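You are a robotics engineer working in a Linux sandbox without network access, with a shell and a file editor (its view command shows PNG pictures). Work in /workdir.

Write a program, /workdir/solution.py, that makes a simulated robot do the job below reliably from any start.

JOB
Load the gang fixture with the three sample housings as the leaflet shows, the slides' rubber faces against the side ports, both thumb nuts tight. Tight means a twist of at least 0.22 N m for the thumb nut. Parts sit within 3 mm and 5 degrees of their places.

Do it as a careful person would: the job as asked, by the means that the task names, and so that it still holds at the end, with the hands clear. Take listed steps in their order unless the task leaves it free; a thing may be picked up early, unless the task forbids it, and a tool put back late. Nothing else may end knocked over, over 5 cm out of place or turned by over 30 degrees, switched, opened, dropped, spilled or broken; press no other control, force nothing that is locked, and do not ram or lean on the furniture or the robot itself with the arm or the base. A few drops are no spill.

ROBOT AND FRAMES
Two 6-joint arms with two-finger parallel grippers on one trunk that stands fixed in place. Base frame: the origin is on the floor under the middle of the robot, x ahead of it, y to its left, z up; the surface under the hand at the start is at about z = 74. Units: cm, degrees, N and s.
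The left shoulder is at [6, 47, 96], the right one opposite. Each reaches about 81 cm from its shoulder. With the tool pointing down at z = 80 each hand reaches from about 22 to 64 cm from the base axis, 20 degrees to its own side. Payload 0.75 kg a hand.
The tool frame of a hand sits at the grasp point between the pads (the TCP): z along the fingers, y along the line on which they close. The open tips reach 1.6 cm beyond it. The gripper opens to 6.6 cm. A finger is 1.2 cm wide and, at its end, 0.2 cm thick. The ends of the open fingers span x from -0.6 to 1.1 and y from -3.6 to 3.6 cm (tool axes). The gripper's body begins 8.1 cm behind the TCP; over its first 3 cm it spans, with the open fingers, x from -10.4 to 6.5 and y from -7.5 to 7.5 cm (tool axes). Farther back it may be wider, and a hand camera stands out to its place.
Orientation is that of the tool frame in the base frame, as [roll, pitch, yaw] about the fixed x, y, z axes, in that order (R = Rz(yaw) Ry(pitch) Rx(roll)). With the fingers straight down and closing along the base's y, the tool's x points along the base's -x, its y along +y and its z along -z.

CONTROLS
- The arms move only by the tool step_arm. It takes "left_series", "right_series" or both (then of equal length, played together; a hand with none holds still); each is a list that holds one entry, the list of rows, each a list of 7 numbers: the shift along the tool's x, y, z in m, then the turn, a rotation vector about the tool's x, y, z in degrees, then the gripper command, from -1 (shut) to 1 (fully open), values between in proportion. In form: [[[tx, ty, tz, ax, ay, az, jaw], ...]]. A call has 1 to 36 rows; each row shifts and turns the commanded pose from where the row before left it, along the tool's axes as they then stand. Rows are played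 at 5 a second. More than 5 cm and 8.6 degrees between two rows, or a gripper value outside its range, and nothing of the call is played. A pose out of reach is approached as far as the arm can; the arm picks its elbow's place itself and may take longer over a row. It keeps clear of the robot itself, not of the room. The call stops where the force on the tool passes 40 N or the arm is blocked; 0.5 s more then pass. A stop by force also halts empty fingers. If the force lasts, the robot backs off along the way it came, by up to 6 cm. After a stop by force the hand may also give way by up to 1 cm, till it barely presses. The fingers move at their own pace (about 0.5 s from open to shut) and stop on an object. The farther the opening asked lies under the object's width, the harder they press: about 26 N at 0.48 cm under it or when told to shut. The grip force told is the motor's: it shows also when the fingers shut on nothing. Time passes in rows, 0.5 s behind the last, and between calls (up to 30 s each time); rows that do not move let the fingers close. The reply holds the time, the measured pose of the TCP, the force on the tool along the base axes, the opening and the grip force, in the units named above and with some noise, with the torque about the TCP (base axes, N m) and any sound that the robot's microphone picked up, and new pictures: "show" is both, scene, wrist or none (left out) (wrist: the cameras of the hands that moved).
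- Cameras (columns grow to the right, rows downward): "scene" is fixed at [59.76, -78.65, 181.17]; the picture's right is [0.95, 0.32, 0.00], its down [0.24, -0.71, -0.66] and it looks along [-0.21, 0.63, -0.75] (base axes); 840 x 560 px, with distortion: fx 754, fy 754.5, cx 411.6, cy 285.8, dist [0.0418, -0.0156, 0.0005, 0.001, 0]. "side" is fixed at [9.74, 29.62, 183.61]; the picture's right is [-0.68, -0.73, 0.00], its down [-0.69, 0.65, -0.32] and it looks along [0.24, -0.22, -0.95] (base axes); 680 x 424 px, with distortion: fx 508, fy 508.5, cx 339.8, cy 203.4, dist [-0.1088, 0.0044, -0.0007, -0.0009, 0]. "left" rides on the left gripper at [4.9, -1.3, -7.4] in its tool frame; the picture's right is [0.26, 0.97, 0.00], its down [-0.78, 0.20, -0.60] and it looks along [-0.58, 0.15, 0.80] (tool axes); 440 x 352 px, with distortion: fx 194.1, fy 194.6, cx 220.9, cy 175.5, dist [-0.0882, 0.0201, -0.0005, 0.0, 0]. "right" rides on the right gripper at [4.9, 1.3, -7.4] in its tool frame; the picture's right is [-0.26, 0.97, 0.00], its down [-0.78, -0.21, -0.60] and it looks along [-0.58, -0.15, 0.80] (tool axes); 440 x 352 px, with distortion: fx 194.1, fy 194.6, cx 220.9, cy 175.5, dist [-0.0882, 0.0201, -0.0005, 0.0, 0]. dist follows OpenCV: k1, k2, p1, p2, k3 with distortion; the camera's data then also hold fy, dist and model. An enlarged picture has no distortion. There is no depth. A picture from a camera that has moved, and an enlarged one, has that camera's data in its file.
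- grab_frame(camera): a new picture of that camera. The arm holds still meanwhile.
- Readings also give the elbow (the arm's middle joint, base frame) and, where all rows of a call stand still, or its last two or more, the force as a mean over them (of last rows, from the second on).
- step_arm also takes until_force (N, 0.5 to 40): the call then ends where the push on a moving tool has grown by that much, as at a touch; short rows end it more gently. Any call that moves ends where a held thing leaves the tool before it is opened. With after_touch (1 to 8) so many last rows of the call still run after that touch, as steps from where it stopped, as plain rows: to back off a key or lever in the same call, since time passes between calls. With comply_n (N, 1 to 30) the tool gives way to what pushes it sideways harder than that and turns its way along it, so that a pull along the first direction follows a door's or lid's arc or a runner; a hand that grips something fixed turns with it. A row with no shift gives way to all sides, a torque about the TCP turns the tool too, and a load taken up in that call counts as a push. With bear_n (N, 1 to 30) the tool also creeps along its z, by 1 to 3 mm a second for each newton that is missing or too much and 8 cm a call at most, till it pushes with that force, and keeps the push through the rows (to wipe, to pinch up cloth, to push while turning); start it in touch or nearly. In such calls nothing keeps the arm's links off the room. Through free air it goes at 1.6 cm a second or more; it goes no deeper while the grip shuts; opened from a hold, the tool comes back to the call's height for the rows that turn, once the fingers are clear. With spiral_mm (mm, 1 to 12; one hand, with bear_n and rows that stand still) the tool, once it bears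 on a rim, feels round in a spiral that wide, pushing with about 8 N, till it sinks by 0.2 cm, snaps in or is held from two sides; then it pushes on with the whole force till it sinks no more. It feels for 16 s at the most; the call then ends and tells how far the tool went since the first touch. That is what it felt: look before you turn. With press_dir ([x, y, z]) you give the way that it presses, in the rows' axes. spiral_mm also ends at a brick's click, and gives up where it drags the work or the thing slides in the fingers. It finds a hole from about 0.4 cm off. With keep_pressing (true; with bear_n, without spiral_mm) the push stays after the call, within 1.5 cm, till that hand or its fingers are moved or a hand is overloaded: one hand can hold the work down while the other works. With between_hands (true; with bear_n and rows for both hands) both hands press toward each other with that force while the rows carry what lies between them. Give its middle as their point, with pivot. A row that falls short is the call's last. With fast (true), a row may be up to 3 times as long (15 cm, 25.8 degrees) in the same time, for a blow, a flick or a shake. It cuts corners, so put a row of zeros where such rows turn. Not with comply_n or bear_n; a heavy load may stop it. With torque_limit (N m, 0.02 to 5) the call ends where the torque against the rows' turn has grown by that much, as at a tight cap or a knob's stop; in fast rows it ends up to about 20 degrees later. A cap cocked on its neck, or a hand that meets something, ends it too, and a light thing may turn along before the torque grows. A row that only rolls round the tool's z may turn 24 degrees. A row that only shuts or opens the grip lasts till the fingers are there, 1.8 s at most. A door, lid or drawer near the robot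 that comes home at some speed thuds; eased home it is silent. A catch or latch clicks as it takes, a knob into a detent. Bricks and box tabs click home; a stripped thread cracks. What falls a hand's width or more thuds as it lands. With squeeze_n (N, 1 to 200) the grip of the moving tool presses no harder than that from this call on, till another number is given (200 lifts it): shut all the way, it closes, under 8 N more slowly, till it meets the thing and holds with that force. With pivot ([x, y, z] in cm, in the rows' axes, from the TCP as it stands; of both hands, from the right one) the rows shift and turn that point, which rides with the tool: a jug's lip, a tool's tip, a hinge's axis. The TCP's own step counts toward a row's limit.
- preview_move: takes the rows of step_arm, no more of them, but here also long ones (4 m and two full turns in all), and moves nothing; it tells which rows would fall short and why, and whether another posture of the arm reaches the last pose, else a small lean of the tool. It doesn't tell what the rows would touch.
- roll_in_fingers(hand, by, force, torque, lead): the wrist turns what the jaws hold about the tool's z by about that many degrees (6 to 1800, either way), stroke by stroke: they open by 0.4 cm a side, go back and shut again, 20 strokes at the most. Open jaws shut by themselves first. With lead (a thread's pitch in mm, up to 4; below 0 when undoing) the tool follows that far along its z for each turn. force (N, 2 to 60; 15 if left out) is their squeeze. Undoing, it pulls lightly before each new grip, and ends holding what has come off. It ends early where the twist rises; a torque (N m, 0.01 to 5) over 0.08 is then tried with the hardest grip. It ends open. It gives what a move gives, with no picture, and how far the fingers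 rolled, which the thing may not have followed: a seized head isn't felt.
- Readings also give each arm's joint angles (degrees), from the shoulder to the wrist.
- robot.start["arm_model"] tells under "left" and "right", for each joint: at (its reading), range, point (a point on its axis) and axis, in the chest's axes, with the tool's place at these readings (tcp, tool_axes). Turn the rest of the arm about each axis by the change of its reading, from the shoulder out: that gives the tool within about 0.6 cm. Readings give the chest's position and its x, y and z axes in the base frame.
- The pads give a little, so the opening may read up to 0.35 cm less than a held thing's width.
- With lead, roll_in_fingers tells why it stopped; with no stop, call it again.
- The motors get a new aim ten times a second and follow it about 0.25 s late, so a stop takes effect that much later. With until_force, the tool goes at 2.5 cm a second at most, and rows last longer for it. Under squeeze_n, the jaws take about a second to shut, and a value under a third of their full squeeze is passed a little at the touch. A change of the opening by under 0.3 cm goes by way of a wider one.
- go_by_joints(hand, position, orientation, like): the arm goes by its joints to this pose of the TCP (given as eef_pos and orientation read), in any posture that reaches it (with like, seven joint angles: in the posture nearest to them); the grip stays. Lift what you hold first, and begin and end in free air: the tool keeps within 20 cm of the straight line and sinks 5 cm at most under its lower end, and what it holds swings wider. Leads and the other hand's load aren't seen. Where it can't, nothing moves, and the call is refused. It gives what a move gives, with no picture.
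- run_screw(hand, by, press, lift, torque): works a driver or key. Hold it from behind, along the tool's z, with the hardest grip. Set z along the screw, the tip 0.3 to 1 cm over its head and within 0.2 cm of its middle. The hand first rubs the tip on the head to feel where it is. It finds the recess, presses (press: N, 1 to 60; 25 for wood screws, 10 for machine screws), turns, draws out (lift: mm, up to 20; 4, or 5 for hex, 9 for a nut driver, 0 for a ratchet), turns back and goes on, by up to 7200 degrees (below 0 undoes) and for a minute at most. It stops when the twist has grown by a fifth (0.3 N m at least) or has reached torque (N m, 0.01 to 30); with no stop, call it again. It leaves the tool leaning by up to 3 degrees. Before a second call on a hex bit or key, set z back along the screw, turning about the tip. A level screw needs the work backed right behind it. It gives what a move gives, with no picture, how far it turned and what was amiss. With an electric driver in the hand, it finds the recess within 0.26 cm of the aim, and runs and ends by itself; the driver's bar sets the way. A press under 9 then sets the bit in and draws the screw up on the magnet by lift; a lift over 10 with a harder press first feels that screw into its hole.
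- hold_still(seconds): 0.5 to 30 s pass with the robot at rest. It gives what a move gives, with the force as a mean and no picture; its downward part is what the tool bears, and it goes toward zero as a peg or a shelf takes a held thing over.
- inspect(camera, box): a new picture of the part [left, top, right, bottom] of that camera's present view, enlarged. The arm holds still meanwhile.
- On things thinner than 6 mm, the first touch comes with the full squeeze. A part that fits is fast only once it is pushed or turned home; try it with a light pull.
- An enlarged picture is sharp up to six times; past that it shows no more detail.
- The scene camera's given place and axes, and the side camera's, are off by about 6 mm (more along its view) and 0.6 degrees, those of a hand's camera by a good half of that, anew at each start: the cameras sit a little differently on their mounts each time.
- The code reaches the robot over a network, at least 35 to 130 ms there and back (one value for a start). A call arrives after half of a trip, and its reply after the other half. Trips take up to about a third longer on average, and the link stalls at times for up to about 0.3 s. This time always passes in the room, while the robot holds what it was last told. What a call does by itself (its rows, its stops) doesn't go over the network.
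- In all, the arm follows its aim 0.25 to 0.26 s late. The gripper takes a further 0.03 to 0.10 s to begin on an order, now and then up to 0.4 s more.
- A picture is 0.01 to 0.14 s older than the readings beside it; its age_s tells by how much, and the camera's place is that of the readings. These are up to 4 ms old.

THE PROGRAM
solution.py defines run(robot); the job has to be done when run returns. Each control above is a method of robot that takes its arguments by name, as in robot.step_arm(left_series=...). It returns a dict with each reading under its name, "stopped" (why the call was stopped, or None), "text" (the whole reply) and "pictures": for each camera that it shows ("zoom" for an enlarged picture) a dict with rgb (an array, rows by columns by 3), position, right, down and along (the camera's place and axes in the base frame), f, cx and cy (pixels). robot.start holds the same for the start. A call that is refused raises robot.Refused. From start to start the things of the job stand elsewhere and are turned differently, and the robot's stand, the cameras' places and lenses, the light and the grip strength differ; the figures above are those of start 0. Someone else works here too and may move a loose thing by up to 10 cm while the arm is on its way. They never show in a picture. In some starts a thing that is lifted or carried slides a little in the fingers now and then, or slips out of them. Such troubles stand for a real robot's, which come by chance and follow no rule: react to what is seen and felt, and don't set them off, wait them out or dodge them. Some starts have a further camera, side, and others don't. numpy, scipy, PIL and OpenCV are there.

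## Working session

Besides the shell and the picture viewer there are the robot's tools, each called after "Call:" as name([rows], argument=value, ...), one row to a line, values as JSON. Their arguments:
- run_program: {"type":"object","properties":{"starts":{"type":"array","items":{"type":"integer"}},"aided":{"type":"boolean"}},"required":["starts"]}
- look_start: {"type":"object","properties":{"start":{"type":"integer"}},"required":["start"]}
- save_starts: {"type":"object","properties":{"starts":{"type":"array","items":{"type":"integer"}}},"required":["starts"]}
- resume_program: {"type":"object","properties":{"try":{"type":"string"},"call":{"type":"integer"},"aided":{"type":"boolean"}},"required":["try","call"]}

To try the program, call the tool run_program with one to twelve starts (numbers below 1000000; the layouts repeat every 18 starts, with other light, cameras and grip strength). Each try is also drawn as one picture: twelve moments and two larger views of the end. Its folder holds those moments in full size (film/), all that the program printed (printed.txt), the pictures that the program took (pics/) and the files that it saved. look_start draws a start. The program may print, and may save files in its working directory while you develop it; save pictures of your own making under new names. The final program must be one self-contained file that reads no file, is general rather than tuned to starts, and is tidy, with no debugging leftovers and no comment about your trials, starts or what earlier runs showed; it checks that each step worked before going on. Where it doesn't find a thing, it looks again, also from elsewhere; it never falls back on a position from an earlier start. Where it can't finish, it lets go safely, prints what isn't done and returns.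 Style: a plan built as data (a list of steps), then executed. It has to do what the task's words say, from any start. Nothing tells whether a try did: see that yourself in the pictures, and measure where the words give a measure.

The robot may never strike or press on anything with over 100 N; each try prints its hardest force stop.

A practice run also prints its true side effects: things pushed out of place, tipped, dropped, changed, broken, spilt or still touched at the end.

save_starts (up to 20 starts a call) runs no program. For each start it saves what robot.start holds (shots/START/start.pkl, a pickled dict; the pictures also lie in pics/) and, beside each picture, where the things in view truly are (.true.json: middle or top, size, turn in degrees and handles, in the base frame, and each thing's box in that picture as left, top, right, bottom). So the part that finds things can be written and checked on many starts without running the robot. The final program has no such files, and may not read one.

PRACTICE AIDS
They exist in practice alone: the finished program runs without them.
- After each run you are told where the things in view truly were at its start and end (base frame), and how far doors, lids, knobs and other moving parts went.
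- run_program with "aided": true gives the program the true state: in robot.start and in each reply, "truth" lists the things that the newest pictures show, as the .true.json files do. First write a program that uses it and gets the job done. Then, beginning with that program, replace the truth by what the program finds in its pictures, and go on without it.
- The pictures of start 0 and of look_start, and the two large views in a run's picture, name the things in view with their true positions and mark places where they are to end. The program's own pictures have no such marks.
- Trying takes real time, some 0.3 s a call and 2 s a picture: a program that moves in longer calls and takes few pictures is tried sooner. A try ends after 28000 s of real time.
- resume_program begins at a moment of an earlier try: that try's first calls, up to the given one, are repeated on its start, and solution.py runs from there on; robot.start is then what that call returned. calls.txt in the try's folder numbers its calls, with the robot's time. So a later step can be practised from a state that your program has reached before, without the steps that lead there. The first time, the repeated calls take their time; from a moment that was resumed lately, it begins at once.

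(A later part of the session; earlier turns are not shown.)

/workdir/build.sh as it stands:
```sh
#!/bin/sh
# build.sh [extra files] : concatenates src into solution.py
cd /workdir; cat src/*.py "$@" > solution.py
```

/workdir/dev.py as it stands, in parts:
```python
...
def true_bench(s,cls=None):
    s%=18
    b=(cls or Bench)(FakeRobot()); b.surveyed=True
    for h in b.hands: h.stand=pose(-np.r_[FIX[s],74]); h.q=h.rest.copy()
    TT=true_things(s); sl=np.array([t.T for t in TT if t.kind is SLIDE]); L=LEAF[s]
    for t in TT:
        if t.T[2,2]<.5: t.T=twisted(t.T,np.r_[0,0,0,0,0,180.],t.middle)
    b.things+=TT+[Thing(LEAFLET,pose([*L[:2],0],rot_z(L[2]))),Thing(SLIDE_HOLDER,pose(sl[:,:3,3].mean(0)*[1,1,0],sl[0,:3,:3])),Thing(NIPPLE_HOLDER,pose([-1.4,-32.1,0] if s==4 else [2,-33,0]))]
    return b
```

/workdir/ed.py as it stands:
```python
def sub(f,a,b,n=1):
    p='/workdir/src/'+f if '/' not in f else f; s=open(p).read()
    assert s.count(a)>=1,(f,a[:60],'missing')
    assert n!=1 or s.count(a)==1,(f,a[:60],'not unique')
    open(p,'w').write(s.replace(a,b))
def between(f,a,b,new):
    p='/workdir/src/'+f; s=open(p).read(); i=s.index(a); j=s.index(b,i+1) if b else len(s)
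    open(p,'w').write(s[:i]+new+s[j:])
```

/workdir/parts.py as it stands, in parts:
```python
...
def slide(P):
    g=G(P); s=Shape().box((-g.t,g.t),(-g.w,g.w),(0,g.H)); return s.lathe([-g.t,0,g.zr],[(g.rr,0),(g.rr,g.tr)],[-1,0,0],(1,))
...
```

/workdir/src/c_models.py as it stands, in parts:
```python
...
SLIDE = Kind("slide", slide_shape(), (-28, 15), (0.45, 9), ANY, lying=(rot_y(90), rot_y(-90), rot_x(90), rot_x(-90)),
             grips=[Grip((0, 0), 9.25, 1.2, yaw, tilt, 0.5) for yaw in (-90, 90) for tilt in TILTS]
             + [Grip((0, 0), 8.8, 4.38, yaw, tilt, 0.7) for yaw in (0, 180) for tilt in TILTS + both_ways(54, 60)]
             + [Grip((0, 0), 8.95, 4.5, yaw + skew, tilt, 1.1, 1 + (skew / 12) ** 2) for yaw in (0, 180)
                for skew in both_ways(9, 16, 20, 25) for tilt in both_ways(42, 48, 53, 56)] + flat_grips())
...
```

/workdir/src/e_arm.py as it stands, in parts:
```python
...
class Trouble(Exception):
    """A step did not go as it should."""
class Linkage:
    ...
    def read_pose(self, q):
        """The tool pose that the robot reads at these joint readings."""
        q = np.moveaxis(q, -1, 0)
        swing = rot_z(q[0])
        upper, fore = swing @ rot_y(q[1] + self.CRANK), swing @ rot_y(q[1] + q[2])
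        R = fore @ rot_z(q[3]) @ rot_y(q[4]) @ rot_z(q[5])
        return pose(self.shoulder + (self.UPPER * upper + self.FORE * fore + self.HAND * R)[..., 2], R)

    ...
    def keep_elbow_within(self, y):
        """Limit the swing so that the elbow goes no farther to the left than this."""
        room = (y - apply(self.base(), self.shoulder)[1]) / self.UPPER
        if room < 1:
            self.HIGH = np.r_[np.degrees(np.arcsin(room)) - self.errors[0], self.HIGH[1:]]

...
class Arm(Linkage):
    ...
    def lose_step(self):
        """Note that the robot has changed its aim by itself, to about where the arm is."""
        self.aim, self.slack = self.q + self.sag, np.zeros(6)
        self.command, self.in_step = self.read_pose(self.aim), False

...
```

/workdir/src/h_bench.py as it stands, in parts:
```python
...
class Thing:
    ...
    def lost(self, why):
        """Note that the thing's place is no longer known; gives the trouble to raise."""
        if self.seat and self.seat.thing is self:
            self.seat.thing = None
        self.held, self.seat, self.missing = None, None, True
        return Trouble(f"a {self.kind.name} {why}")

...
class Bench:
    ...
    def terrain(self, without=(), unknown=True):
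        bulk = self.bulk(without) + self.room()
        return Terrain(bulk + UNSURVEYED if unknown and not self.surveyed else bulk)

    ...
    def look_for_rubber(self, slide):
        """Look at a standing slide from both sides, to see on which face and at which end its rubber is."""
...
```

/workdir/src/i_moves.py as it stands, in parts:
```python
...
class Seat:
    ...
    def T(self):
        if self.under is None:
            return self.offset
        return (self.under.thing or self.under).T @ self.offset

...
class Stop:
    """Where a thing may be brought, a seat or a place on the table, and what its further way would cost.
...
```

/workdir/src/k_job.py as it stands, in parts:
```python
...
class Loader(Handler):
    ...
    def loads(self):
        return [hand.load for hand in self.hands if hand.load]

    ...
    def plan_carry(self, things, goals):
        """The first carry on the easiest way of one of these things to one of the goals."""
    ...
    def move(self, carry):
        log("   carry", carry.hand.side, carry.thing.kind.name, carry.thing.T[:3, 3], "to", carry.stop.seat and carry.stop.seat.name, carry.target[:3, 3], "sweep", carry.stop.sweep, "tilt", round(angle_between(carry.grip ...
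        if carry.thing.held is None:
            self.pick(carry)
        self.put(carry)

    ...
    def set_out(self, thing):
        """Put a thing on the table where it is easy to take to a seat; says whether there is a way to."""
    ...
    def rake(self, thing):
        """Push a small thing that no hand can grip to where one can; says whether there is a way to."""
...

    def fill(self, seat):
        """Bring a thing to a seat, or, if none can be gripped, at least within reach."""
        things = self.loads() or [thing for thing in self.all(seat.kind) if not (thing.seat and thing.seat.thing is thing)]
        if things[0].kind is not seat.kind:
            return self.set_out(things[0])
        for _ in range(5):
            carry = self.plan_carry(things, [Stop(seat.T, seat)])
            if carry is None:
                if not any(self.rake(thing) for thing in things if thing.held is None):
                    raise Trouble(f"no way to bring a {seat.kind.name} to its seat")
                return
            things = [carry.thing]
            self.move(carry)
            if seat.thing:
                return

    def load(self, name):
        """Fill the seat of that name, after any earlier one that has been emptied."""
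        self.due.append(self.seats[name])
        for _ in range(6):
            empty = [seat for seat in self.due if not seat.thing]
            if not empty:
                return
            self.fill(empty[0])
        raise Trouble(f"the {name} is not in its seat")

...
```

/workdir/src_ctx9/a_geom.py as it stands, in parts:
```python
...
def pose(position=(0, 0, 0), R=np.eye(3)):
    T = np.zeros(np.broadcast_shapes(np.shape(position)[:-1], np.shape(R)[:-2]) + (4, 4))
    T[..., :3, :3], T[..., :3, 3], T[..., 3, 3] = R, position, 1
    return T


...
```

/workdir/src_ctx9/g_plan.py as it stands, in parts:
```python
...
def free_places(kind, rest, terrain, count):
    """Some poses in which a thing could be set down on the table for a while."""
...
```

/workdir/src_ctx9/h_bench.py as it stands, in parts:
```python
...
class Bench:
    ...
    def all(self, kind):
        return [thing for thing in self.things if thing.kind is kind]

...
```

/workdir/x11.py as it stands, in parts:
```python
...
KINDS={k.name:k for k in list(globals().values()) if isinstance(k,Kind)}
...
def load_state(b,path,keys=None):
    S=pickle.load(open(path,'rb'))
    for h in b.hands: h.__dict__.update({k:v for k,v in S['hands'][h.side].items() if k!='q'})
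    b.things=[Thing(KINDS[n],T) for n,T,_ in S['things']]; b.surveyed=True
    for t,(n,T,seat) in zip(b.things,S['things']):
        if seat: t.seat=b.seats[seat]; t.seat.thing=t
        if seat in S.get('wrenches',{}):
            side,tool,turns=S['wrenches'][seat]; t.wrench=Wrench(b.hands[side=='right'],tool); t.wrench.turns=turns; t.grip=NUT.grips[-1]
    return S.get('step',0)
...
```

```bash
cd /workdir && python3 - <<'E'
from ed import *
sub('e_arm.py','''        """Note that the robot has changed its aim by itself, to about where the arm is."""
        self.aim, self.slack = self.q + self.sag, np.zeros(6)
        self.command, self.in_step = self.read_pose(self.aim), False''','''        """Note that the robot has changed its aim by itself, to about where the arm is."""
        self.aim, self.slack = self.q + self.sag, np.zeros(6)
        self.command, self.in_step = self.read_pose(self.q), False''')
between('k_job.py','    def fill(self, seat):','    def load(self, name):','''    def stand_up(self, slide):
        """Stand a fallen slide on the table, and see where its rubber is."""
        for _ in range(4):
            if slide.held is None and abs(slide.T[2, 2]) > 0.9:
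                return self.look_for_rubber(slide)
            carry = self.plan_carry([slide], [Stop(T) for T in free_places(SLIDE, pose(), self.terrain([slide]), 400)])
            if carry is None:
                break
            self.move(carry)
        raise Trouble("no way to stand a slide up")

    def fill(self, seat):
        """Bring a thing to a seat, or, if none can be gripped, at least within reach."""
        things = self.loads() or [thing for thing in self.all(seat.kind) if not (thing.seat and thing.seat.thing is thing)]
        if things[0].kind is not seat.kind:
            return self.set_out(things[0])
        for thing in things:
            if thing.unsure and thing.kind is SLIDE:
                self.stand_up(thing)
        for _ in range(5):
            carry = self.plan_carry(things, [Stop(seat.T, seat)])
            if carry is None:
                if any(self.rake(thing) for thing in things if thing.held is None):
                    return
                if self.loads():
                    raise Trouble(f"no way to put the {seat.kind.name} down")
                raise min(things, key=lambda thing: thing.T[2, 2]).lost("cannot be gripped where it seems to be")
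            things = [carry.thing]
            self.move(carry)
            if seat.thing:
                return

''')
sub('/workdir/x11.py',"    b.things=[Thing(KINDS[n],T) for n,T,_ in S['things']]; b.surveyed=True","    for h in b.hands: h.keep_elbow_within(SHELF_EDGE-5.5)\n    b.things=[Thing(KINDS[n],T) for n,T,_ in S['things']]; b.surveyed=True")
sub('/workdir/dev.py',"h.q=h.rest.copy()","h.q=h.rest.copy(); h.keep_elbow_within(SHELF_EDGE-5.5)")
E
(python3 t25.py 0 1 5 6 9 12 > tmp/a.txt 2>&1 &) ; python3 t25.py 3 4 8 10 13 17 > tmp/b.txt 2>&1; sleep 20; cat tmp/a.txt tmp/b.txt
```

```text
== 0 (47, 11) 18 moves 20 s 158 MB: bar(-14,-1)l0>(-19,6)[7] || hou(1,33)l8>r[1] hou(-1,43)l0>m[1] hou(3,21)l0>l[2] sli(-12,-25)l30w1.2y-90>m[4] sli(-7,-25)l36w1.2y-90>l[6] sli(-2,-25)r48w1.2y-90>r[8] sle(-19,-14)l0>l[0] sle(-18,-21)l20>m[1] sle(5,-26)r20>r[2] nip(-12,-33)r0>(-18,-18)[7] nip(-18,-18)l10>l[1] nip(18,-23)r35>m[5] nip(-12,-40)r20>r[2] bar(-19,6)l0>b[0] nut(-13,24)l0>(-20,-12)[9] nut(-20,-12)r1c1.5>r[3] nut(-13,35)l0>l[1]
== 1 (57, 1) 26 moves 53 s 201 MB: bar(-15,-1)l8>(-13,18)[16] || hou(0,46)l8>l[24] hou(-2,9)l30>m[15] hou(-2,0)r36>r[5] hou(4,36)l16>(-19,40)[20] hou(-19,40)l0>(8,35)[11] hou(8,35)l30>m[4] hou(10,25)l30>(3,30)[11] hou(3,30)l8>l[1] sli(-6,-25)r0w1.2y-90>(-16,-14)[22] sli(-16,-14)l53w4.5y-20c3.8>m[13] sli(-1,-26)r0w1.2y-90>(-20,-14)[14] sli(-20,-14)l42w4.38y0>l[6] sli(4,-26)r42w4.5y9c1.6>r[9] sle(-5,-44)r0>(-19,-2)[8] sle(-19,-2)l20>l[1] sle(12,-43)r35>m[4] sle(-20,-21)r20>r[2] nip(-20,-7)l20>l[1] nip(-12,-38)r35>m[4] nip(4,-18)r15>(-21,-11)[16] nip(-21,-11)r41>r[7] bar(-13,18)l42>b[9] nut(-16,27)l0>(-20,-1)[13] nut(-20,-1)r5c4.5>r[6] nut(-11,35)l1c1.5>l[3]
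== 5 (52, 6) 21 moves 84 s 284 MB: sli(-1,-25)r53w4.5y-16c2.8 SWEEP[-1.  -5.6] face 60 tilt53>(13,-6)[56] sli(13,-6)r53w4.5y-16c2.8>(-20,-16)[16] sli(9,-24)r42w4.5y-9c1.6 SWEEP[-0.  -5.7] face 70 tilt42>(12,-12)[43] sli(12,-12)r42w4.5y-9c1.6>(-14,8)[13] || hou(2,25)l30>r[6] hou(6,34)l8>m[1] hou(-4,44)l8>l[1] sli(-14,8)l36w4.38y-0>m[5] sli(-20,-16)l23w4.38y0>l[2] sli(4,-24)r42w4.5y9c1.6>r[9] sle(-12,-26)r0>(-22,-12)[7] sle(-22,-12)l10>l[1] sle(2,-45)r35>m[5] sle(-18,-41)r20>r[2] nip(-17,-23)l35>l[5] nip(-8,-35)r35>m[4] nip(11,-19)r28>r[3] bar(-19,1)l16>b[1] nut(-14,22)l0>(-20,-6)[9] nut(-20,-6)r1c1.5>r[3] nut(-16,32)l0>l[0]
== 6 (47, 21) 19 moves 16 s 284 MB: nip(16,-16)l35>(-19,-2)[14] || hou(6,24)l8>r[0] hou(3,34)l0>m[0] hou(-8,44)l8>l[1] sli(-10,-26)l8w1.2y-90>m[1] sli(-5,-25)l16w1.2y-90>l[1] sli(-0,-24)l23w1.2y-90>r[3] sle(14,-39)r20>(-16,-12)[8] sle(-16,-12)l0>l[0] sle(-6,-38)r10>(-16,-12)[8] sle(-16,-12)l0>m[0] sle(-10,-44)r42>r[8] nip(-19,-2)l0>l[0] nip(-16,-21)l0>m[0] nip(14,-30)r35>r[7] bar(-22,-19)l7c2.3>(2,35)[9] bar(2,35)l0>b[0] nut(-11,26)l0>r[1] nut(-20,8)l0>l[1]
== 9 (47, 11) 23 moves 73 s 284 MB: sli(-6,-24)l48w1.2y-90 SWEEP[-1.5 -8.6] face 60 tilt48>(15,-6)[33] sli(15,-6)l48w1.2y-90>(-2,30)[11] sli(-2,30)l30w1.2y-90 SWEEP[ 2.6 14.5] face 80 tilt30>(13,-6)[10] sli(13,-6)l30w1.2y-90>(0,26)[10] || hou(1,37)l8>r[1] hou(8,23)l16>m[1] hou(-4,46)l16>l[2] sli(0,26)l16w4.38y0>m[1] sli(-2,-24)r0w1.2y-90>(-20,-13)[9] sli(-20,-13)l8w4.38y0>l[0] sli(3,-24)r48w1.2y-90>r[8] sle(-14,-30)l42>l[8] sle(11,-17)r35>m[7] sle(10,-23)r20>r[2] nip(-8,-43)r0>(-20,-12)[6] nip(-20,-12)l0>l[0] nip(15,-37)r35>m[4] nip(14,11)l15>(-15,33)[15] nip(-15,33)l41>r[6] bar(-16,-5)l0>b[2] nut(-13,21)l0>(-20,-12)[9] nut(-20,-12)r1c1.5>r[3] nut(-14,28)l0>l[1]
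== 12 (42, 6) 18 moves 24 s 284 MB: bar(-18,9)l7c2.3>(-13,18)[11] || hou(10,33)l8>r[1] hou(8,24)l0>m[0] hou(5,43)l16>l[2] sli(5,-25)r42w1.2y-90>m[6] sli(0,-25)r0w4.38y0>(-20,-6)[8] sli(-20,-6)l0w1.2y-90>l[0] sli(-5,-26)r23w1.2y-90>r[3] sle(-12,-19)l20>l[3] sle(12,-23)r20>m[2] sle(21,-28)r20>r[2] nip(-14,-34)r35>l[5] nip(-8,-40)r20>m[2] nip(-13,-40)r0>r[1] bar(-13,18)l0>b[1] nut(-5,28)l0>(-19,-2)[8] nut(-19,-2)r0>r[1] nut(-15,31)l0>l[2]
== 3 (57, 1) 21 moves 61 s 200 MB: bar(-14,0)l8>(-13,11)[17] || hou(4,22)l30>m[15] hou(-2,0)r36>r[5] hou(6,43)l30>m[4] hou(-2,34)l8>l[1] sli(-9,-25)r0w4.38y0>(-16,-14)[22] sli(-16,-14)l53w4.5y-20c3.8>m[13] sli(-4,-24)r0w1.2y-90>(-20,-14)[14] sli(-20,-14)l42w4.38y0>l[6] sli(-14,-25)r45w4.38y0c2.0>r[13] sle(-20,5)l20>l[2] sle(-21,-9)l28>m[4] sle(-21,-30)r20>r[2] nip(-5,-44)r0>(-22,-4)[7] nip(-22,-4)l20>l[1] nip(8,-24)r35>m[4] nip(10,-39)r20>r[2] bar(-13,11)l42>b[9] nut(-19,22)l0>(-20,-1)[13] nut(-20,-1)r5c4.5>r[6] nut(-14,40)l1c1.5>l[3]
== 4 (47, 6) 18 moves 29 s 200 MB: bar(-14,3)l0>(-13,17)[7] || hou(3,24)l16>r[2] hou(2,33)l0>m[0] hou(-6,43)l8>l[1] sli(-8,-24)l48w1.2y-90>m[9] sli(-3,-24)r0w1.2y-90>(-18,-7)[9] sli(-18,-7)l8w4.38y0>l[0] sli(1,-23)r36w4.38y0>r[5] sle(-19,-3)l0>l[0] sle(12,-21)r28>m[3] sle(14,-36)r10>r[1] nip(-13,-35)r42>l[8] nip(4,-32)r28>m[3] nip(-11,-31)r10>r[1] bar(-13,17)l8>b[1] nut(-18,26)l0>(-20,-8)[7] nut(-20,-8)r0>r[0] nut(-19,36)l0>l[2]
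== 8 (47, 11) 20 moves 56 s 328 MB: sli(-1,-24)r0w4.38y0>(-12,-24)[20] sli(-12,-24)l36w1.2y-90 SWEEP[ 3.1 17.4] face 70 tilt36>(14,-7)[12] sli(14,-7)l36w1.2y-90>(-20,-14)[11] || hou(-2,24)l8>r[1] hou(-1,35)l0>m[0] hou(-1,45)l8>l[1] sli(-20,-14)l16w4.38y0>m[1] sli(4,-24)r0w1.2y-90>(-20,-14)[9] sli(-20,-14)l8w4.38y0>l[0] sli(9,-25)r48w1.2y-90>r[8] sle(19,12)l20>l[2] sle(-11,-37)r35>m[6] sle(7,-44)r20>r[2] nip(-7,-23)l28>l[5] nip(2,-40)r35>m[5] nip(-9,-32)r20>r[2] bar(-17,-16)l8>b[1] nut(-16,16)l0>(-20,-12)[9] nut(-20,-12)r1c1.5>r[3] nut(-14,39)l0>l[1]
== 10 (52, 6) 20 moves 66 s 328 MB: bar(-16,2)l0>(-16,2)[9] sli(-5,-25)r42w1.2y-90 SWEEP[  2.  -11.5] face -70 tilt42>(12,-10)[16] sli(12,-10)r42w1.2y-90>(-12,0)[12] || hou(-2,24)l30>r[5] hou(5,33)l8>m[1] hou(3,44)l8>l[1] sli(-12,0)l36w4.38y-0>m[5] sli(-10,-24)r0w1.2y-90>(-20,-13)[10] sli(-20,-13)l23w4.38y0>l[2] sli(-15,-24)r42w4.5y9c1.6>r[8] sle(-22,3)l0>l[0] sle(-21,-20)l28>m[3] sle(-12,-35)r20>r[2] nip(-21,-26)l42>l[7] nip(6,-44)r35>m[4] nip(16,-23)r35>r[4] bar(-16,2)l16>b[3] nut(-18,24)l0>(-20,-6)[9] nut(-20,-6)r1c1.5>r[3] nut(-16,35)l0>l[0]
== 13 (47, 11) 21 moves 79 s 330 MB: sli(-7,-23)l36w1.2y-90 SWEEP[ 3.1 17.4] face 70 tilt36>(12,-7)[13] sli(12,-7)l36w1.2y-90>(-13,-6)[11] sli(-13,-6)l42w1.2y-90 SWEEP[ 3.1 17.4] face 70 tilt42>(13,-12)[17] sli(13,-12)l42w1.2y-90>(-13,-6)[11] || hou(7,37)l8>r[1] hou(1,22)l0>m[0] hou(-1,46)l8>l[1] sli(-13,-6)l16w4.38y0>m[1] sli(-2,-23)r0w1.2y-90>(-22,-7)[9] sli(-22,-7)l0w1.2y-90>l[0] sli(3,-23)r48w1.2y-90>r[8] sle(-19,-19)l10>l[1] sle(-17,-28)l28>m[5] sle(12,-22)r28>r[3] nip(18,12)l20>l[3] nip(18,7)l28>m[4] nip(12,-32)r20>r[1] bar(-17,2)l0>b[2] nut(-13,24)l0>(-20,-12)[9] nut(-20,-12)r1c1.5>r[3] nut(-19,35)l0>l[2]
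== 17 (42, 6) 18 moves 18 s 330 MB: bar(-19,1)l7c2.3>(-16,-4)[13] || hou(6,33)l8>r[1] hou(2,25)l8>m[0] hou(13,43)l8>l[1] sli(2,-25)r42w1.2y-90>m[6] sli(7,-24)r0w4.38y0>(-20,-7)[8] sli(-20,-7)l0w1.2y-90>l[0] sli(-2,-26)r23w4.38y0>r[2] sle(-7,-39)r35>l[7] sle(19,-32)r20>m[2] sle(19,-27)r10>r[1] nip(10,-15)r35>l[5] nip(-13,-27)r20>m[2] nip(-12,-26)r34>r[9] bar(-16,-4)l0>b[2] nut(-14,26)l0>(-19,-2)[8] nut(-19,-2)r0>r[1] nut(-11,34)l0>l[1]
```

```bash
cd /workdir && ./build.sh xlog.py x11.py && python3 -c "import ast;ast.parse(open('solution.py').read())" && cp solution.py tmp/sol039.py && free -m
```

```text
               total        used        free      shared  buff/cache   available
Mem:            3984         367        3509          13         338        3617
Swap:              0           0           0
```

Call:
run_program(starts=[1,2,3,5,7,10,11,12,14,17], aided=true)

```text
start 1: the program ran to its end; ended at 2566 s after 1267 calls; force stops 0; side effects: fx slide on the floor; picture: runs/039_start1/film.png
truly, at the start (base frame, cm): sample housing middle [67.3, 25.6, 79.2], turned -16.0 degrees; blanking slide middle [50.9, -24.2, 79.9], turned -95.0 degrees; sealing sleeve middle [52.3, -43.2, 74.9], turned 135.0 degrees; test nipple middle [36.7, -5.9, 75.8], turned -167.0 degrees; sample housing middle [60.9, 36.8, 79.2], turned -13.0 degrees; blanking slide middle [55.7, -24.6, 79.9], turned -95.0 degrees; sealing sleeve middle [68.7, -41.8, 74.9], turned 145.0 degrees; test nipple middle [44.9, -36.7, 75.8], turned 54.0 degrees; sample housing middle [57.0, 46.8, 79.2], turned 174.0 degrees; blanking slide middle [60.5, -25.0, 79.9], turned -95.0 degrees; sealing sleeve middle [37.2, -20.3, 74.9], turned -130.0 degrees;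 test nipple middle [60.8, -19.0, 75.1], turned 9.0 degrees; clamp bar middle [42.0, 0.4, 74.6], turned -88.0 degrees; thumb nut middle [41.3, 28.0, 74.9], turned -116.0 degrees; thumb nut middle [46.1, 35.9, 74.9], turned -27.0 degrees; slide holder middle [55.7, -24.6, 75.5], turned -95.0 degrees
truly, at the end (base frame, cm): sample housing middle [55.5, 9.9, 81.4], turned 180.0 degrees; blanking slide middle [63.6, 1.0, 81.5], turned -90.0 degrees; sealing sleeve middle [56.1, 9.8, 84.3], turned -136.0 degrees; test nipple middle [56.1, 9.8, 85.8], turned -121.0 degrees; sample housing middle [55.5, 1.1, 81.4], turned -180.0 degrees; blanking slide middle [-10.5, 38.2, 2.2], turned -156.0 degrees; sealing sleeve middle [56.0, 1.1, 84.3], turned 144.0 degrees; test nipple middle [55.9, 1.0, 85.8], turned -20.0 degrees; sample housing middle [55.5, -8.1, 81.4], turned 180.0 degrees; blanking slide middle [63.6, -8.0, 81.5], turned -90.0 degrees; sealing sleeve middle [56.0, -8.1, 84.3], turned 124.0 degrees; test nipple middle [56.1, -8.2, 85.8], turned -166.0 degrees; clamp bar middle [56.1, 0.9, 87.2], turned -90.0 degrees; thumb nut middle [56.0, -14.5, 88.8], turned 154.0 degrees; thumb nut middle [56.0, 16.5, 88.7], turned 43.0 degrees; slide holder middle [55.7, -24.6, 75.5], turned -95.0 degrees
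truly, parts that move: brown mailer left inner wall turns from 90 (shut) to 0 (open) degrees: 0 at the start, 0 to 0 on the way, 0 at the end
FAILED step 21 left nut

start 2: the program ran to its end; ended at 2306 s after 1460 calls; force stops 0; side effects: fx slide is still touched; picture: runs/039_start2/film.png
truly, at the start (base frame, cm): sample housing middle [56.6, 33.7, 79.2], turned 176.0 degrees; blanking slide middle [39.1, -15.3, 79.9], turned -89.0 degrees; sealing sleeve middle [63.8, -14.6, 74.9], turned 129.0 degrees; test nipple middle [67.4, -25.5, 75.8], turned -118.0 degrees; sample housing middle [55.8, 41.4, 79.2], turned 177.0 degrees; blanking slide middle [43.9, -15.2, 79.9], turned -89.0 degrees; sealing sleeve middle [27.1, -14.6, 74.9], turned 22.0 degrees; test nipple middle [64.6, -3.2, 75.8], turned 43.0 degrees; sample housing middle [42.3, 54.6, 79.2], turned 174.0 degrees; blanking slide middle [48.7, -15.1, 79.9], turned -89.0 degrees; sealing sleeve middle [32.6, -22.6, 74.9], turned 138.0 degrees; test nipple middle [38.2, -30.9, 75.8], turned -173.0 degrees; clamp bar middle [33.0, 0.9, 74.6], turned -91.0 degrees; thumb nut middle [34.3, 31.1, 74.9], turned -37.0 degrees; thumb nut middle [33.6, 39.3, 74.9], turned 30.0 degrees; slide holder middle [44.0, -15.2, 75.5], turned -89.0 degrees
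truly, at the end (base frame, cm): sample housing middle [45.6, 2.1, 81.4], turned 180.0 degrees; blanking slide middle [53.6, 11.0, 81.5], turned -90.0 degrees; sealing sleeve middle [45.9, 11.2, 84.3], turned 159.0 degrees; test nipple middle [45.9, 11.2, 85.8], turned -58.0 degrees; sample housing middle [45.4, 11.1, 81.4], turned 180.0 degrees; blanking slide middle [53.3, 20.7, 93.1], turned -90.0 degrees; sealing sleeve middle [46.0, 19.9, 84.3], turned 111.0 degrees; test nipple middle [57.6, 27.4, 75.1], turned 10.0 degrees; sample housing middle [45.5, 19.9, 81.4], turned -180.0 degrees; blanking slide middle [53.6, 2.0, 81.5], turned -90.0 degrees; sealing sleeve middle [46.1, 2.1, 84.3], turned -73.0 degrees; test nipple middle [45.9, 19.9, 85.8], turned -51.0 degrees; clamp bar middle [28.1, 10.2, 74.6], turned -90.0 degrees; thumb nut middle [34.3, 31.1, 74.9], turned -37.0 degrees; thumb nut middle [33.6, 39.3, 74.9], turned 30.0 degrees; brown mailer left wall top middle [37.8, -57.3, 74.1], turned to 0.0 degrees (shut 90.0, open 0.0)
truly, parts that move: brown mailer left wall top turns from 90 (shut) to 0 (open) degrees: 0 at the start, 0 to 0 on the way, 0 at the end
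FAILED step 17 right nipple

start 3: the program ran to its end; ended at 1934 s after 853 calls; force stops 0; side effects: none; picture: runs/039_start3/film.png
truly, at the start (base frame, cm): sample housing middle [61.3, 22.7, 79.2], turned 154.0 degrees; blanking slide middle [43.0, -24.3, 79.9], turned -81.0 degrees; sealing sleeve middle [36.0, -8.1, 74.9], turned 8.0 degrees; test nipple middle [65.1, -22.9, 75.8], turned -76.0 degrees; sample housing middle [55.5, 35.1, 79.2], turned 180.0 degrees; blanking slide middle [47.7, -23.6, 79.9], turned -81.0 degrees; sealing sleeve middle [37.2, 6.1, 74.9], turned 137.0 degrees; test nipple middle [52.0, -42.9, 75.8], turned 164.0 degrees; sample housing middle [63.5, 44.2, 79.2], turned -175.0 degrees; blanking slide middle [52.5, -22.9, 79.9], turned -81.0 degrees; sealing sleeve middle [36.3, -29.2, 74.9], turned 163.0 degrees; test nipple middle [67.4, -38.0, 75.8], turned 66.0 degrees; clamp bar middle [43.0, 1.0, 74.6], turned -90.0 degrees; thumb nut middle [37.9, 23.2, 74.9], turned 5.0 degrees; thumb nut middle [42.6, 41.1, 74.9], turned -105.0 degrees; brown mailer left front ear middle [39.2, -72.1, 74.1], turned to -0.0 degrees (shut 90.0, open 0.0)
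truly, at the end (base frame, cm): sample housing middle [55.5, -8.1, 81.4], turned -180.0 degrees; blanking slide middle [63.6, 10.0, 81.5], turned -90.0 degrees; sealing sleeve middle [56.0, 0.9, 84.3], turned 67.0 degrees; test nipple middle [65.1, -22.9, 75.8], turned -76.0 degrees; sample housing middle [55.4, 10.1, 81.4], turned 180.0 degrees; blanking slide middle [63.6, 1.0, 81.5], turned -90.0 degrees; sealing sleeve middle [55.9, 10.1, 84.3], turned -178.0 degrees; test nipple middle [10.4, -15.9, 5.7], turned 45.0 degrees; sample housing middle [55.5, 0.9, 81.4], turned 180.0 degrees; blanking slide middle [63.6, -8.0, 81.5], turned -90.0 degrees; sealing sleeve middle [56.0, -8.1, 84.3], turned -48.0 degrees; test nipple middle [67.4, -38.0, 75.8], turned 66.0 degrees; clamp bar middle [44.1, 12.0, 74.6], turned -90.0 degrees; thumb nut middle [37.9, 23.2, 74.9], turned 5.0 degrees; thumb nut middle [42.6, 41.1, 74.9], turned -105.0 degrees; nipple holder middle [59.0, -32.0, 75.0], turned -90.0 degrees
truly, parts that move: brown mailer left front ear turns from 90 (shut) to 0 (open) degrees: -0 at the start, -0 to -0 on the way, -0 at the end; brown mailer left inner wall turns from 90 (shut) to 0 (open) degrees: 0 at the start, 0 to 0 on the way, 0 at the end
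FAILED step 15 left nipple

start 5: the program ran to its end; ended at 1299 s after 666 calls; force stops 1, the hardest at 40 N; side effects: none; picture: runs/039_start5/film.png
truly, at the start (base frame, cm): sample housing middle [54.5, 30.7, 79.2], turned 174.0 degrees; blanking slide middle [51.1, -18.6, 79.9], turned -85.0 degrees; sealing sleeve middle [54.1, -38.7, 74.9], turned 85.0 degrees; test nipple middle [43.6, -29.1, 75.8], turned 99.0 degrees; sample housing middle [58.2, 39.6, 79.2], turned 173.0 degrees; blanking slide middle [55.9, -18.2, 79.9], turned -85.0 degrees; sealing sleeve middle [40.2, -20.5, 74.9], turned -146.0 degrees; test nipple middle [34.8, -16.6, 75.8], turned -20.0 degrees; sample housing middle [47.8, 50.1, 79.2], turned -162.0 degrees; blanking slide middle [60.7, -17.8, 79.9], turned -85.0 degrees; sealing sleeve middle [34.1, -34.9, 74.9], turned -89.0 degrees; test nipple middle [63.9, -1.9, 75.8], turned -106.0 degrees; clamp bar middle [33.3, 7.3, 74.6], turned -82.0 degrees; thumb nut middle [37.5, 28.2, 74.9], turned -5.0 degrees; thumb nut middle [36.0, 38.2, 74.9], turned 147.0 degrees; nipple holder middle [54.0, -27.0, 75.0], turned -90.0 degrees
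truly, at the end (base frame, cm): sample housing middle [50.5, -3.0, 81.4], turned -180.0 degrees; blanking slide middle [58.6, 6.0, 81.5], turned -90.0 degrees; sealing sleeve middle [51.0, -3.0, 84.3], turned 145.0 degrees; test nipple middle [50.9, 15.0, 85.8], turned 160.0 degrees; sample housing middle [50.6, 6.1, 81.4], turned 180.0 degrees; blanking slide middle [58.6, 15.1, 81.5], turned -91.0 degrees; sealing sleeve middle [50.9, 14.9, 84.3], turned -71.0 degrees; test nipple middle [51.2, 6.2, 85.9], turned -154.0 degrees; sample housing middle [50.4, 14.9, 81.4], turned -180.0 degrees; blanking slide middle [58.6, -3.0, 81.5], turned -90.0 degrees; sealing sleeve middle [51.1, 6.2, 84.3], turned 89.0 degrees; test nipple middle [64.6, -12.2, 75.1], turned -63.0 degrees; clamp bar middle [33.3, 7.3, 74.6], turned -82.0 degrees; thumb nut middle [37.5, 28.2, 74.9], turned -5.0 degrees; thumb nut middle [36.0, 38.2, 74.9], turned 147.0 degrees; slide holder middle [55.9, -18.3, 75.5], turned -86.0 degrees
truly, parts that move: brown mailer left inner wall turns from 90 (shut) to 0 (open) degrees: 0 at the start, 0 to 0 on the way, 0 at the end
FAILED step 17 right nipple

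start 7: the program ran to its end; ended at 463 s after 195 calls; force stops 0; side effects: none; picture: runs/039_start7/film.png
truly, at the start (base frame, cm): sample housing middle [71.2, 22.2, 79.2], turned 169.0 degrees; blanking slide middle [51.9, -22.0, 79.9], turned -92.0 degrees; sealing sleeve middle [38.9, -41.0, 74.9], turned -138.0 degrees; test nipple middle [45.6, -22.4, 75.8], turned -75.0 degrees; sample housing middle [62.5, 31.0, 79.2], turned 175.0 degrees; blanking slide middle [56.7, -22.1, 79.9], turned -92.0 degrees; sealing sleeve middle [46.1, -17.8, 74.9], turned -7.0 degrees; test nipple middle [37.3, -30.4, 75.8], turned -106.0 degrees; sample housing middle [60.7, 41.8, 79.2], turned 160.0 degrees; blanking slide middle [61.5, -22.2, 79.9], turned -92.0 degrees; sealing sleeve middle [45.5, -35.3, 74.9], turned 156.0 degrees; test nipple middle [37.8, -16.8, 75.8], turned -74.0 degrees; clamp bar middle [41.3, 4.8, 74.6], turned 97.0 degrees; thumb nut middle [40.8, 26.8, 74.9], turned -54.0 degrees; thumb nut middle [40.5, 41.9, 74.9], turned 175.0 degrees; slide holder middle [56.7, -22.1, 75.5], turned -92.0 degrees
truly, at the end (base frame, cm): sample housing middle [55.5, -7.9, 81.4], turned 180.0 degrees; blanking slide middle [51.9, -22.0, 79.9], turned -92.0 degrees; sealing sleeve middle [38.9, -41.0, 74.9], turned -138.0 degrees; test nipple middle [45.6, -22.4, 75.8], turned -75.0 degrees; sample housing middle [59.2, 23.4, 76.9], turned 148.0 degrees; blanking slide middle [56.7, -22.1, 79.9], turned -92.0 degrees; sealing sleeve middle [46.1, -17.8, 74.9], turned -7.0 degrees; test nipple middle [37.3, -30.4, 75.8], turned -106.0 degrees; sample housing middle [53.4, 36.0, 76.5], turned -170.0 degrees; blanking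 slide middle [61.5, -22.2, 79.9], turned -92.0 degrees; sealing sleeve middle [45.5, -35.3, 74.9], turned 156.0 degrees; test nipple middle [37.8, -16.8, 75.8], turned -74.0 degrees; clamp bar middle [37.9, 4.7, 74.6], turned 90.0 degrees; thumb nut middle [40.8, 26.8, 74.9], turned -54.0 degrees; thumb nut middle [40.5, 41.9, 74.9], turned 175.0 degrees; slide holder middle [56.7, -22.1, 75.5], turned -92.0 degrees
truly, parts that move: brown mailer left inner wall turns from 90 (shut) to 0 (open) degrees: 0 at the start, 0 to 0 on the way, 0 at the end
FAILED step 7 middle housing

start 10: the program ran to its end; ended at 1746 s after 737 calls; force stops 0; side effects: none; picture: runs/039_start10/film.png
truly, at the start (base frame, cm): sample housing middle [49.6, 29.8, 79.2], turned -169.0 degrees; blanking slide middle [37.1, -17.6, 79.9], turned -100.0 degrees; sealing sleeve middle [40.3, -29.1, 74.9], turned 8.0 degrees; test nipple middle [30.8, -20.2, 75.8], turned 77.0 degrees; sample housing middle [56.6, 39.2, 79.2], turned 176.0 degrees; blanking slide middle [41.9, -18.4, 79.9], turned -100.0 degrees; sealing sleeve middle [30.2, 8.7, 74.9], turned -161.0 degrees; test nipple middle [58.4, -37.9, 75.8], turned 26.0 degrees; sample housing middle [55.4, 50.5, 79.2], turned -178.0 degrees; blanking slide middle [46.6, -19.2, 79.9], turned -100.0 degrees; sealing sleeve middle [31.0, -13.5, 74.9], turned -3.0 degrees; test nipple middle [66.4, -5.8, 75.8], turned -77.0 degrees; clamp bar middle [36.4, 7.6, 74.6], turned -93.0 degrees; thumb nut middle [34.0, 30.3, 74.9], turned 18.0 degrees; thumb nut middle [35.9, 41.1, 74.9], turned -8.0 degrees; slide holder middle [41.9, -18.4, 75.5], turned -100.0 degrees
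truly, at the end (base frame, cm): sample housing middle [50.6, -3.0, 81.4], turned -180.0 degrees; blanking slide middle [58.6, 6.0, 81.5], turned -90.0 degrees; sealing sleeve middle [40.3, -29.1, 74.9], turned 8.0 degrees; test nipple middle [30.8, -20.2, 75.8], turned 77.0 degrees; sample housing middle [50.4, 6.1, 81.4], turned 180.0 degrees; blanking slide middle [61.8, 14.8, 79.1], turned -90.0 degrees; sealing sleeve middle [30.2, 8.7, 74.9], turned -161.0 degrees; test nipple middle [58.4, -37.9, 75.8], turned 26.0 degrees; sample housing middle [50.4, 14.9, 81.4], turned 180.0 degrees; blanking slide middle [65.0, 22.7, 75.2], turned 41.0 degrees; sealing sleeve middle [31.0, -13.5, 74.9], turned -3.0 degrees; test nipple middle [69.1, -12.8, 75.8], turned -63.0 degrees; clamp bar middle [36.2, 7.7, 74.6], turned -90.0 degrees; thumb nut middle [34.0, 30.3, 74.9], turned 18.0 degrees; thumb nut middle [35.9, 41.1, 74.9], turned -8.0 degrees; slide holder middle [41.9, -18.4, 75.5], turned -100.0 degrees
truly, parts that move: brown mailer left inner wall turns from 90 (shut) to 0 (open) degrees: 0 at the start, 0 to 0 on the way, 0 at the end
FAILED step 11 right slide

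start 11: the program ran to its end; ended at 2231 s after 1219 calls; force stops 0; side effects: none; picture: runs/039_start11/film.png
truly, at the start (base frame, cm): sample housing middle [56.1, 24.1, 79.2], turned -157.0 degrees; blanking slide middle [54.3, -23.9, 79.9], turned -97.0 degrees; sealing sleeve middle [47.6, -42.1, 74.9], turned -86.0 degrees; test nipple middle [57.8, -43.1, 75.8], turned 166.0 degrees; sample housing middle [59.0, 34.3, 79.2], turned 177.0 degrees; blanking slide middle [59.0, -24.5, 79.9], turned -97.0 degrees; sealing sleeve middle [43.8, -27.3, 74.9], turned -106.0 degrees; test nipple middle [36.8, -22.4, 75.8], turned -64.0 degrees; sample housing middle [61.4, 46.4, 79.2], turned 180.0 degrees; blanking slide middle [63.8, -25.0, 79.9], turned -97.0 degrees; sealing sleeve middle [71.5, -18.1, 74.9], turned 127.0 degrees; test nipple middle [72.3, -23.0, 75.8], turned 105.0 degrees; clamp bar middle [39.1, 6.3, 74.6], turned -94.0 degrees; thumb nut middle [47.9, 36.4, 74.9], turned 175.0 degrees; thumb nut middle [39.7, 33.7, 74.9], turned -128.0 degrees
truly, at the end (base frame, cm): sample housing middle [55.5, 1.0, 81.4], turned 180.0 degrees; blanking slide middle [63.6, 1.0, 81.5], turned -90.0 degrees; sealing sleeve middle [56.0, 1.0, 84.3], turned -163.0 degrees; test nipple middle [56.0, 9.9, 85.8], turned 133.0 degrees; sample housing middle [55.5, -8.0, 81.4], turned 180.0 degrees; blanking slide middle [63.6, 10.0, 81.5], turned -90.0 degrees; sealing sleeve middle [56.1, 9.9, 84.2], turned 164.0 degrees; test nipple middle [56.0, 1.0, 85.8], turned -154.0 degrees; sample housing middle [55.6, 9.9, 81.4], turned -180.0 degrees; blanking slide middle [63.6, -8.0, 81.5], turned -90.0 degrees; test nipple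 middle [56.1, -8.0, 85.8], turned 106.0 degrees; clamp bar middle [55.9, 1.0, 87.1], turned -90.0 degrees; thumb nut middle [56.0, -14.5, 88.7], turned 78.0 degrees; thumb nut middle [56.0, 16.5, 88.6], turned -12.0 degrees; brown mailer left inner wall middle [47.8, -63.8, 74.1], turned to 0.0 degrees (shut 90.0, open 0.0); brown mailer left wall top middle [47.8, -67.3, 74.1], turned to 0.0 degrees (shut 90.0, open 0.0)
truly, parts that move: brown mailer left inner wall turns from 90 (shut) to 0 (open) degrees: 0 at the start, 0 to 0 on the way, 0 at the end; brown mailer left wall top turns from 90 (shut) to 0 (open) degrees: 0 at the start, 0 to 0 on the way, 0 at the end
DONE

start 12: the program ran to its end; ended at 400 s after 263 calls; force stops 0; side effects: fx slide is still touched; picture: runs/039_start12/film.png
truly, at the start (base frame, cm): sample housing middle [50.0, 30.0, 79.2], turned -178.0 degrees; blanking slide middle [37.2, -19.8, 79.9], turned -83.0 degrees; sealing sleeve middle [54.2, -17.4, 74.9], turned 50.0 degrees; test nipple middle [28.6, -34.4, 75.8], turned 22.0 degrees; sample housing middle [51.5, 39.2, 79.2], turned 178.0 degrees; blanking slide middle [42.0, -19.3, 79.9], turned -83.0 degrees; sealing sleeve middle [62.8, -21.9, 74.9], turned -89.0 degrees; test nipple middle [27.6, -28.3, 75.8], turned -143.0 degrees; sample housing middle [46.7, 49.3, 79.2], turned -6.0 degrees; blanking slide middle [46.7, -18.7, 79.9], turned -83.0 degrees; sealing sleeve middle [30.2, -13.1, 74.9], turned -151.0 degrees; test nipple middle [33.9, -34.4, 75.8], turned 116.0 degrees; clamp bar middle [24.4, 14.6, 74.6], turned -73.0 degrees; thumb nut middle [37.2, 33.7, 74.9], turned 116.0 degrees; thumb nut middle [27.2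, 37.0, 74.9], turned -108.0 degrees; slide holder middle [42.0, -19.2, 75.5], turned -83.0 degrees
truly, at the end (base frame, cm): sample housing middle [40.5, 6.1, 81.4], turned 180.0 degrees; blanking slide middle [37.2, -19.8, 79.9], turned -83.0 degrees; sealing sleeve middle [54.2, -17.4, 74.9], turned 50.0 degrees; test nipple middle [28.6, -34.4, 75.8], turned 22.0 degrees; sample housing middle [40.6, -3.1, 81.4], turned -180.0 degrees; blanking slide middle [42.0, -19.3, 79.9], turned -83.0 degrees; sealing sleeve middle [62.8, -21.9, 74.9], turned -89.0 degrees; test nipple middle [27.6, -28.3, 75.8], turned -143.0 degrees; sample housing middle [40.5, 15.1, 81.4], turned 180.0 degrees; blanking slide middle [26.5, -20.8, 79.6], turned -61.0 degrees; sealing sleeve middle [30.2, -13.1, 74.9], turned -151.0 degrees; test nipple middle [33.9, -34.4, 75.8], turned 116.0 degrees; clamp bar middle [28.8, 26.1, 74.6], turned -105.0 degrees; thumb nut middle [37.2, 33.7, 74.9], turned 116.0 degrees; thumb nut middle [27.2, 37.0, 74.9], turned -108.0 degrees; slide holder middle [42.0, -19.2, 75.5], turned -83.0 degrees
FAILED step 9 middle slide

start 14: the program ran to its end; ended at 1443 s after 831 calls; force stops 0; side effects: none; picture: runs/039_start14/film.png
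truly, at the start (base frame, cm): sample housing middle [55.5, 25.1, 79.2], turned -174.0 degrees; blanking slide middle [48.4, -24.8, 79.9], turned -85.0 degrees; sealing sleeve middle [59.4, -38.6, 74.9], turned 27.0 degrees; test nipple middle [40.2, -23.5, 75.8], turned -105.0 degrees; sample housing middle [62.7, 34.0, 79.2], turned 177.0 degrees; blanking slide middle [53.2, -24.3, 79.9], turned -85.0 degrees; sealing sleeve middle [35.1, -20.3, 74.9], turned -112.0 degrees; test nipple middle [63.6, -23.6, 75.8], turned 149.0 degrees; sample housing middle [57.3, 43.1, 79.2], turned 177.0 degrees; blanking slide middle [58.0, -23.9, 79.9], turned -85.0 degrees; sealing sleeve middle [37.1, -1.3, 74.9], turned 79.0 degrees; test nipple middle [46.4, -34.6, 75.8], turned -37.0 degrees; clamp bar middle [42.8, -1.2, 74.6], turned -90.0 degrees; thumb nut middle [36.6, 27.2, 74.9], turned 55.0 degrees; thumb nut middle [44.5, 39.0, 74.9], turned -1.0 degrees; slide holder middle [53.3, -24.3, 75.5], turned -85.0 degrees
truly, at the end (base frame, cm): sample housing middle [55.6, -8.0, 81.4], turned -180.0 degrees; blanking slide middle [63.6, 1.0, 81.5], turned -90.0 degrees; sealing sleeve middle [55.9, 0.9, 84.3], turned 135.0 degrees; test nipple middle [56.1, -8.0, 85.8], turned 165.0 degrees; sample housing middle [55.4, 0.9, 81.4], turned -180.0 degrees; blanking slide middle [63.6, 10.1, 81.5], turned -91.0 degrees; sealing sleeve middle [56.1, -8.0, 84.3], turned 144.0 degrees; test nipple middle [55.9, 1.0, 85.8], turned 148.0 degrees; sample housing middle [55.5, 10.0, 81.4], turned -180.0 degrees; blanking slide middle [63.6, -7.9, 81.5], turned -90.0 degrees; sealing sleeve middle [55.9, 10.0, 84.2], turned 124.0 degrees; test nipple middle [55.9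, 10.0, 85.8], turned 53.0 degrees; clamp bar middle [55.9, 0.9, 87.1], turned 90.0 degrees; thumb nut middle [56.0, -14.5, 88.7], turned 18.0 degrees; thumb nut middle [56.0, 16.5, 88.6], turned 172.0 degrees; brown mailer left inner wall middle [47.8, -63.8, 74.1], turned to 0.0 degrees (shut 90.0, open 0.0)
truly, parts that move: brown mailer left inner wall turns from 90 (shut) to 0 (open) degrees: 0 at the start, 0 to 0 on the way, 0 at the end
DONE

start 17: the program ran to its end; ended at 1282 s after 691 calls; force stops 0; side effects: none; picture: runs/039_start17/film.png
truly, at the start (base frame, cm): sample housing middle [44.2, 31.0, 79.2], turned -175.0 degrees; blanking slide middle [39.7, -19.6, 79.9], turned -82.0 degrees; sealing sleeve middle [35.0, -33.1, 74.9], turned -160.0 degrees; test nipple middle [29.3, -20.8, 75.9], turned -58.0 degrees; sample housing middle [48.3, 38.8, 79.2], turned 177.0 degrees; blanking slide middle [44.5, -18.9, 79.9], turned -82.0 degrees; sealing sleeve middle [60.9, -20.8, 74.9], turned 102.0 degrees; test nipple middle [52.2, -9.4, 75.8], turned 62.0 degrees; sample housing middle [55.1, 49.1, 79.2], turned 155.0 degrees; blanking slide middle [49.2, -18.2, 79.9], turned -82.0 degrees; sealing sleeve middle [61.1, -26.5, 74.9], turned 84.0 degrees; test nipple middle [32.1, -19.9, 75.1], turned 105.0 degrees; clamp bar middle [23.4, 7.4, 74.6], turned -80.0 degrees; thumb nut middle [28.1, 32.4, 74.9], turned 77.0 degrees; thumb nut middle [31.3, 40.5, 74.9], turned 0.0 degrees; slide holder middle [44.5, -18.9, 75.5], turned -82.0 degrees
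truly, at the end (base frame, cm): sample housing middle [40.5, 6.0, 81.4], turned 180.0 degrees; blanking slide middle [48.6, -3.0, 81.5], turned -90.0 degrees; sealing sleeve middle [41.1, 15.0, 84.2], turned 45.0 degrees; test nipple middle [41.1, 15.0, 85.8], turned -178.0 degrees; sample housing middle [40.6, -3.1, 81.4], turned -180.0 degrees; blanking slide middle [48.6, 15.0, 81.5], turned -90.0 degrees; sealing sleeve middle [41.1, -3.1, 84.3], turned 90.0 degrees; test nipple middle [41.1, 6.0, 85.8], turned 30.0 degrees; sample housing middle [40.6, 15.0, 81.4], turned -180.0 degrees; blanking slide middle [48.6, 6.0, 81.5], turned -90.0 degrees; sealing sleeve middle [41.1, 6.0, 84.3], turned 83.0 degrees; test nipple middle [41.1, -3.1, 85.8], turned -87.0 degrees; clamp bar middle [40.9, 5.9, 87.1], turned -90.0 degrees; thumb nut middle [41.0, -9.5, 88.7], turned -180.0 degrees; thumb nut middle [41.0, 21.5, 88.6], turned 109.0 degrees; bush pack middle [40.5, -46.0, 75.0], turned -84.0 degrees
DONE
```

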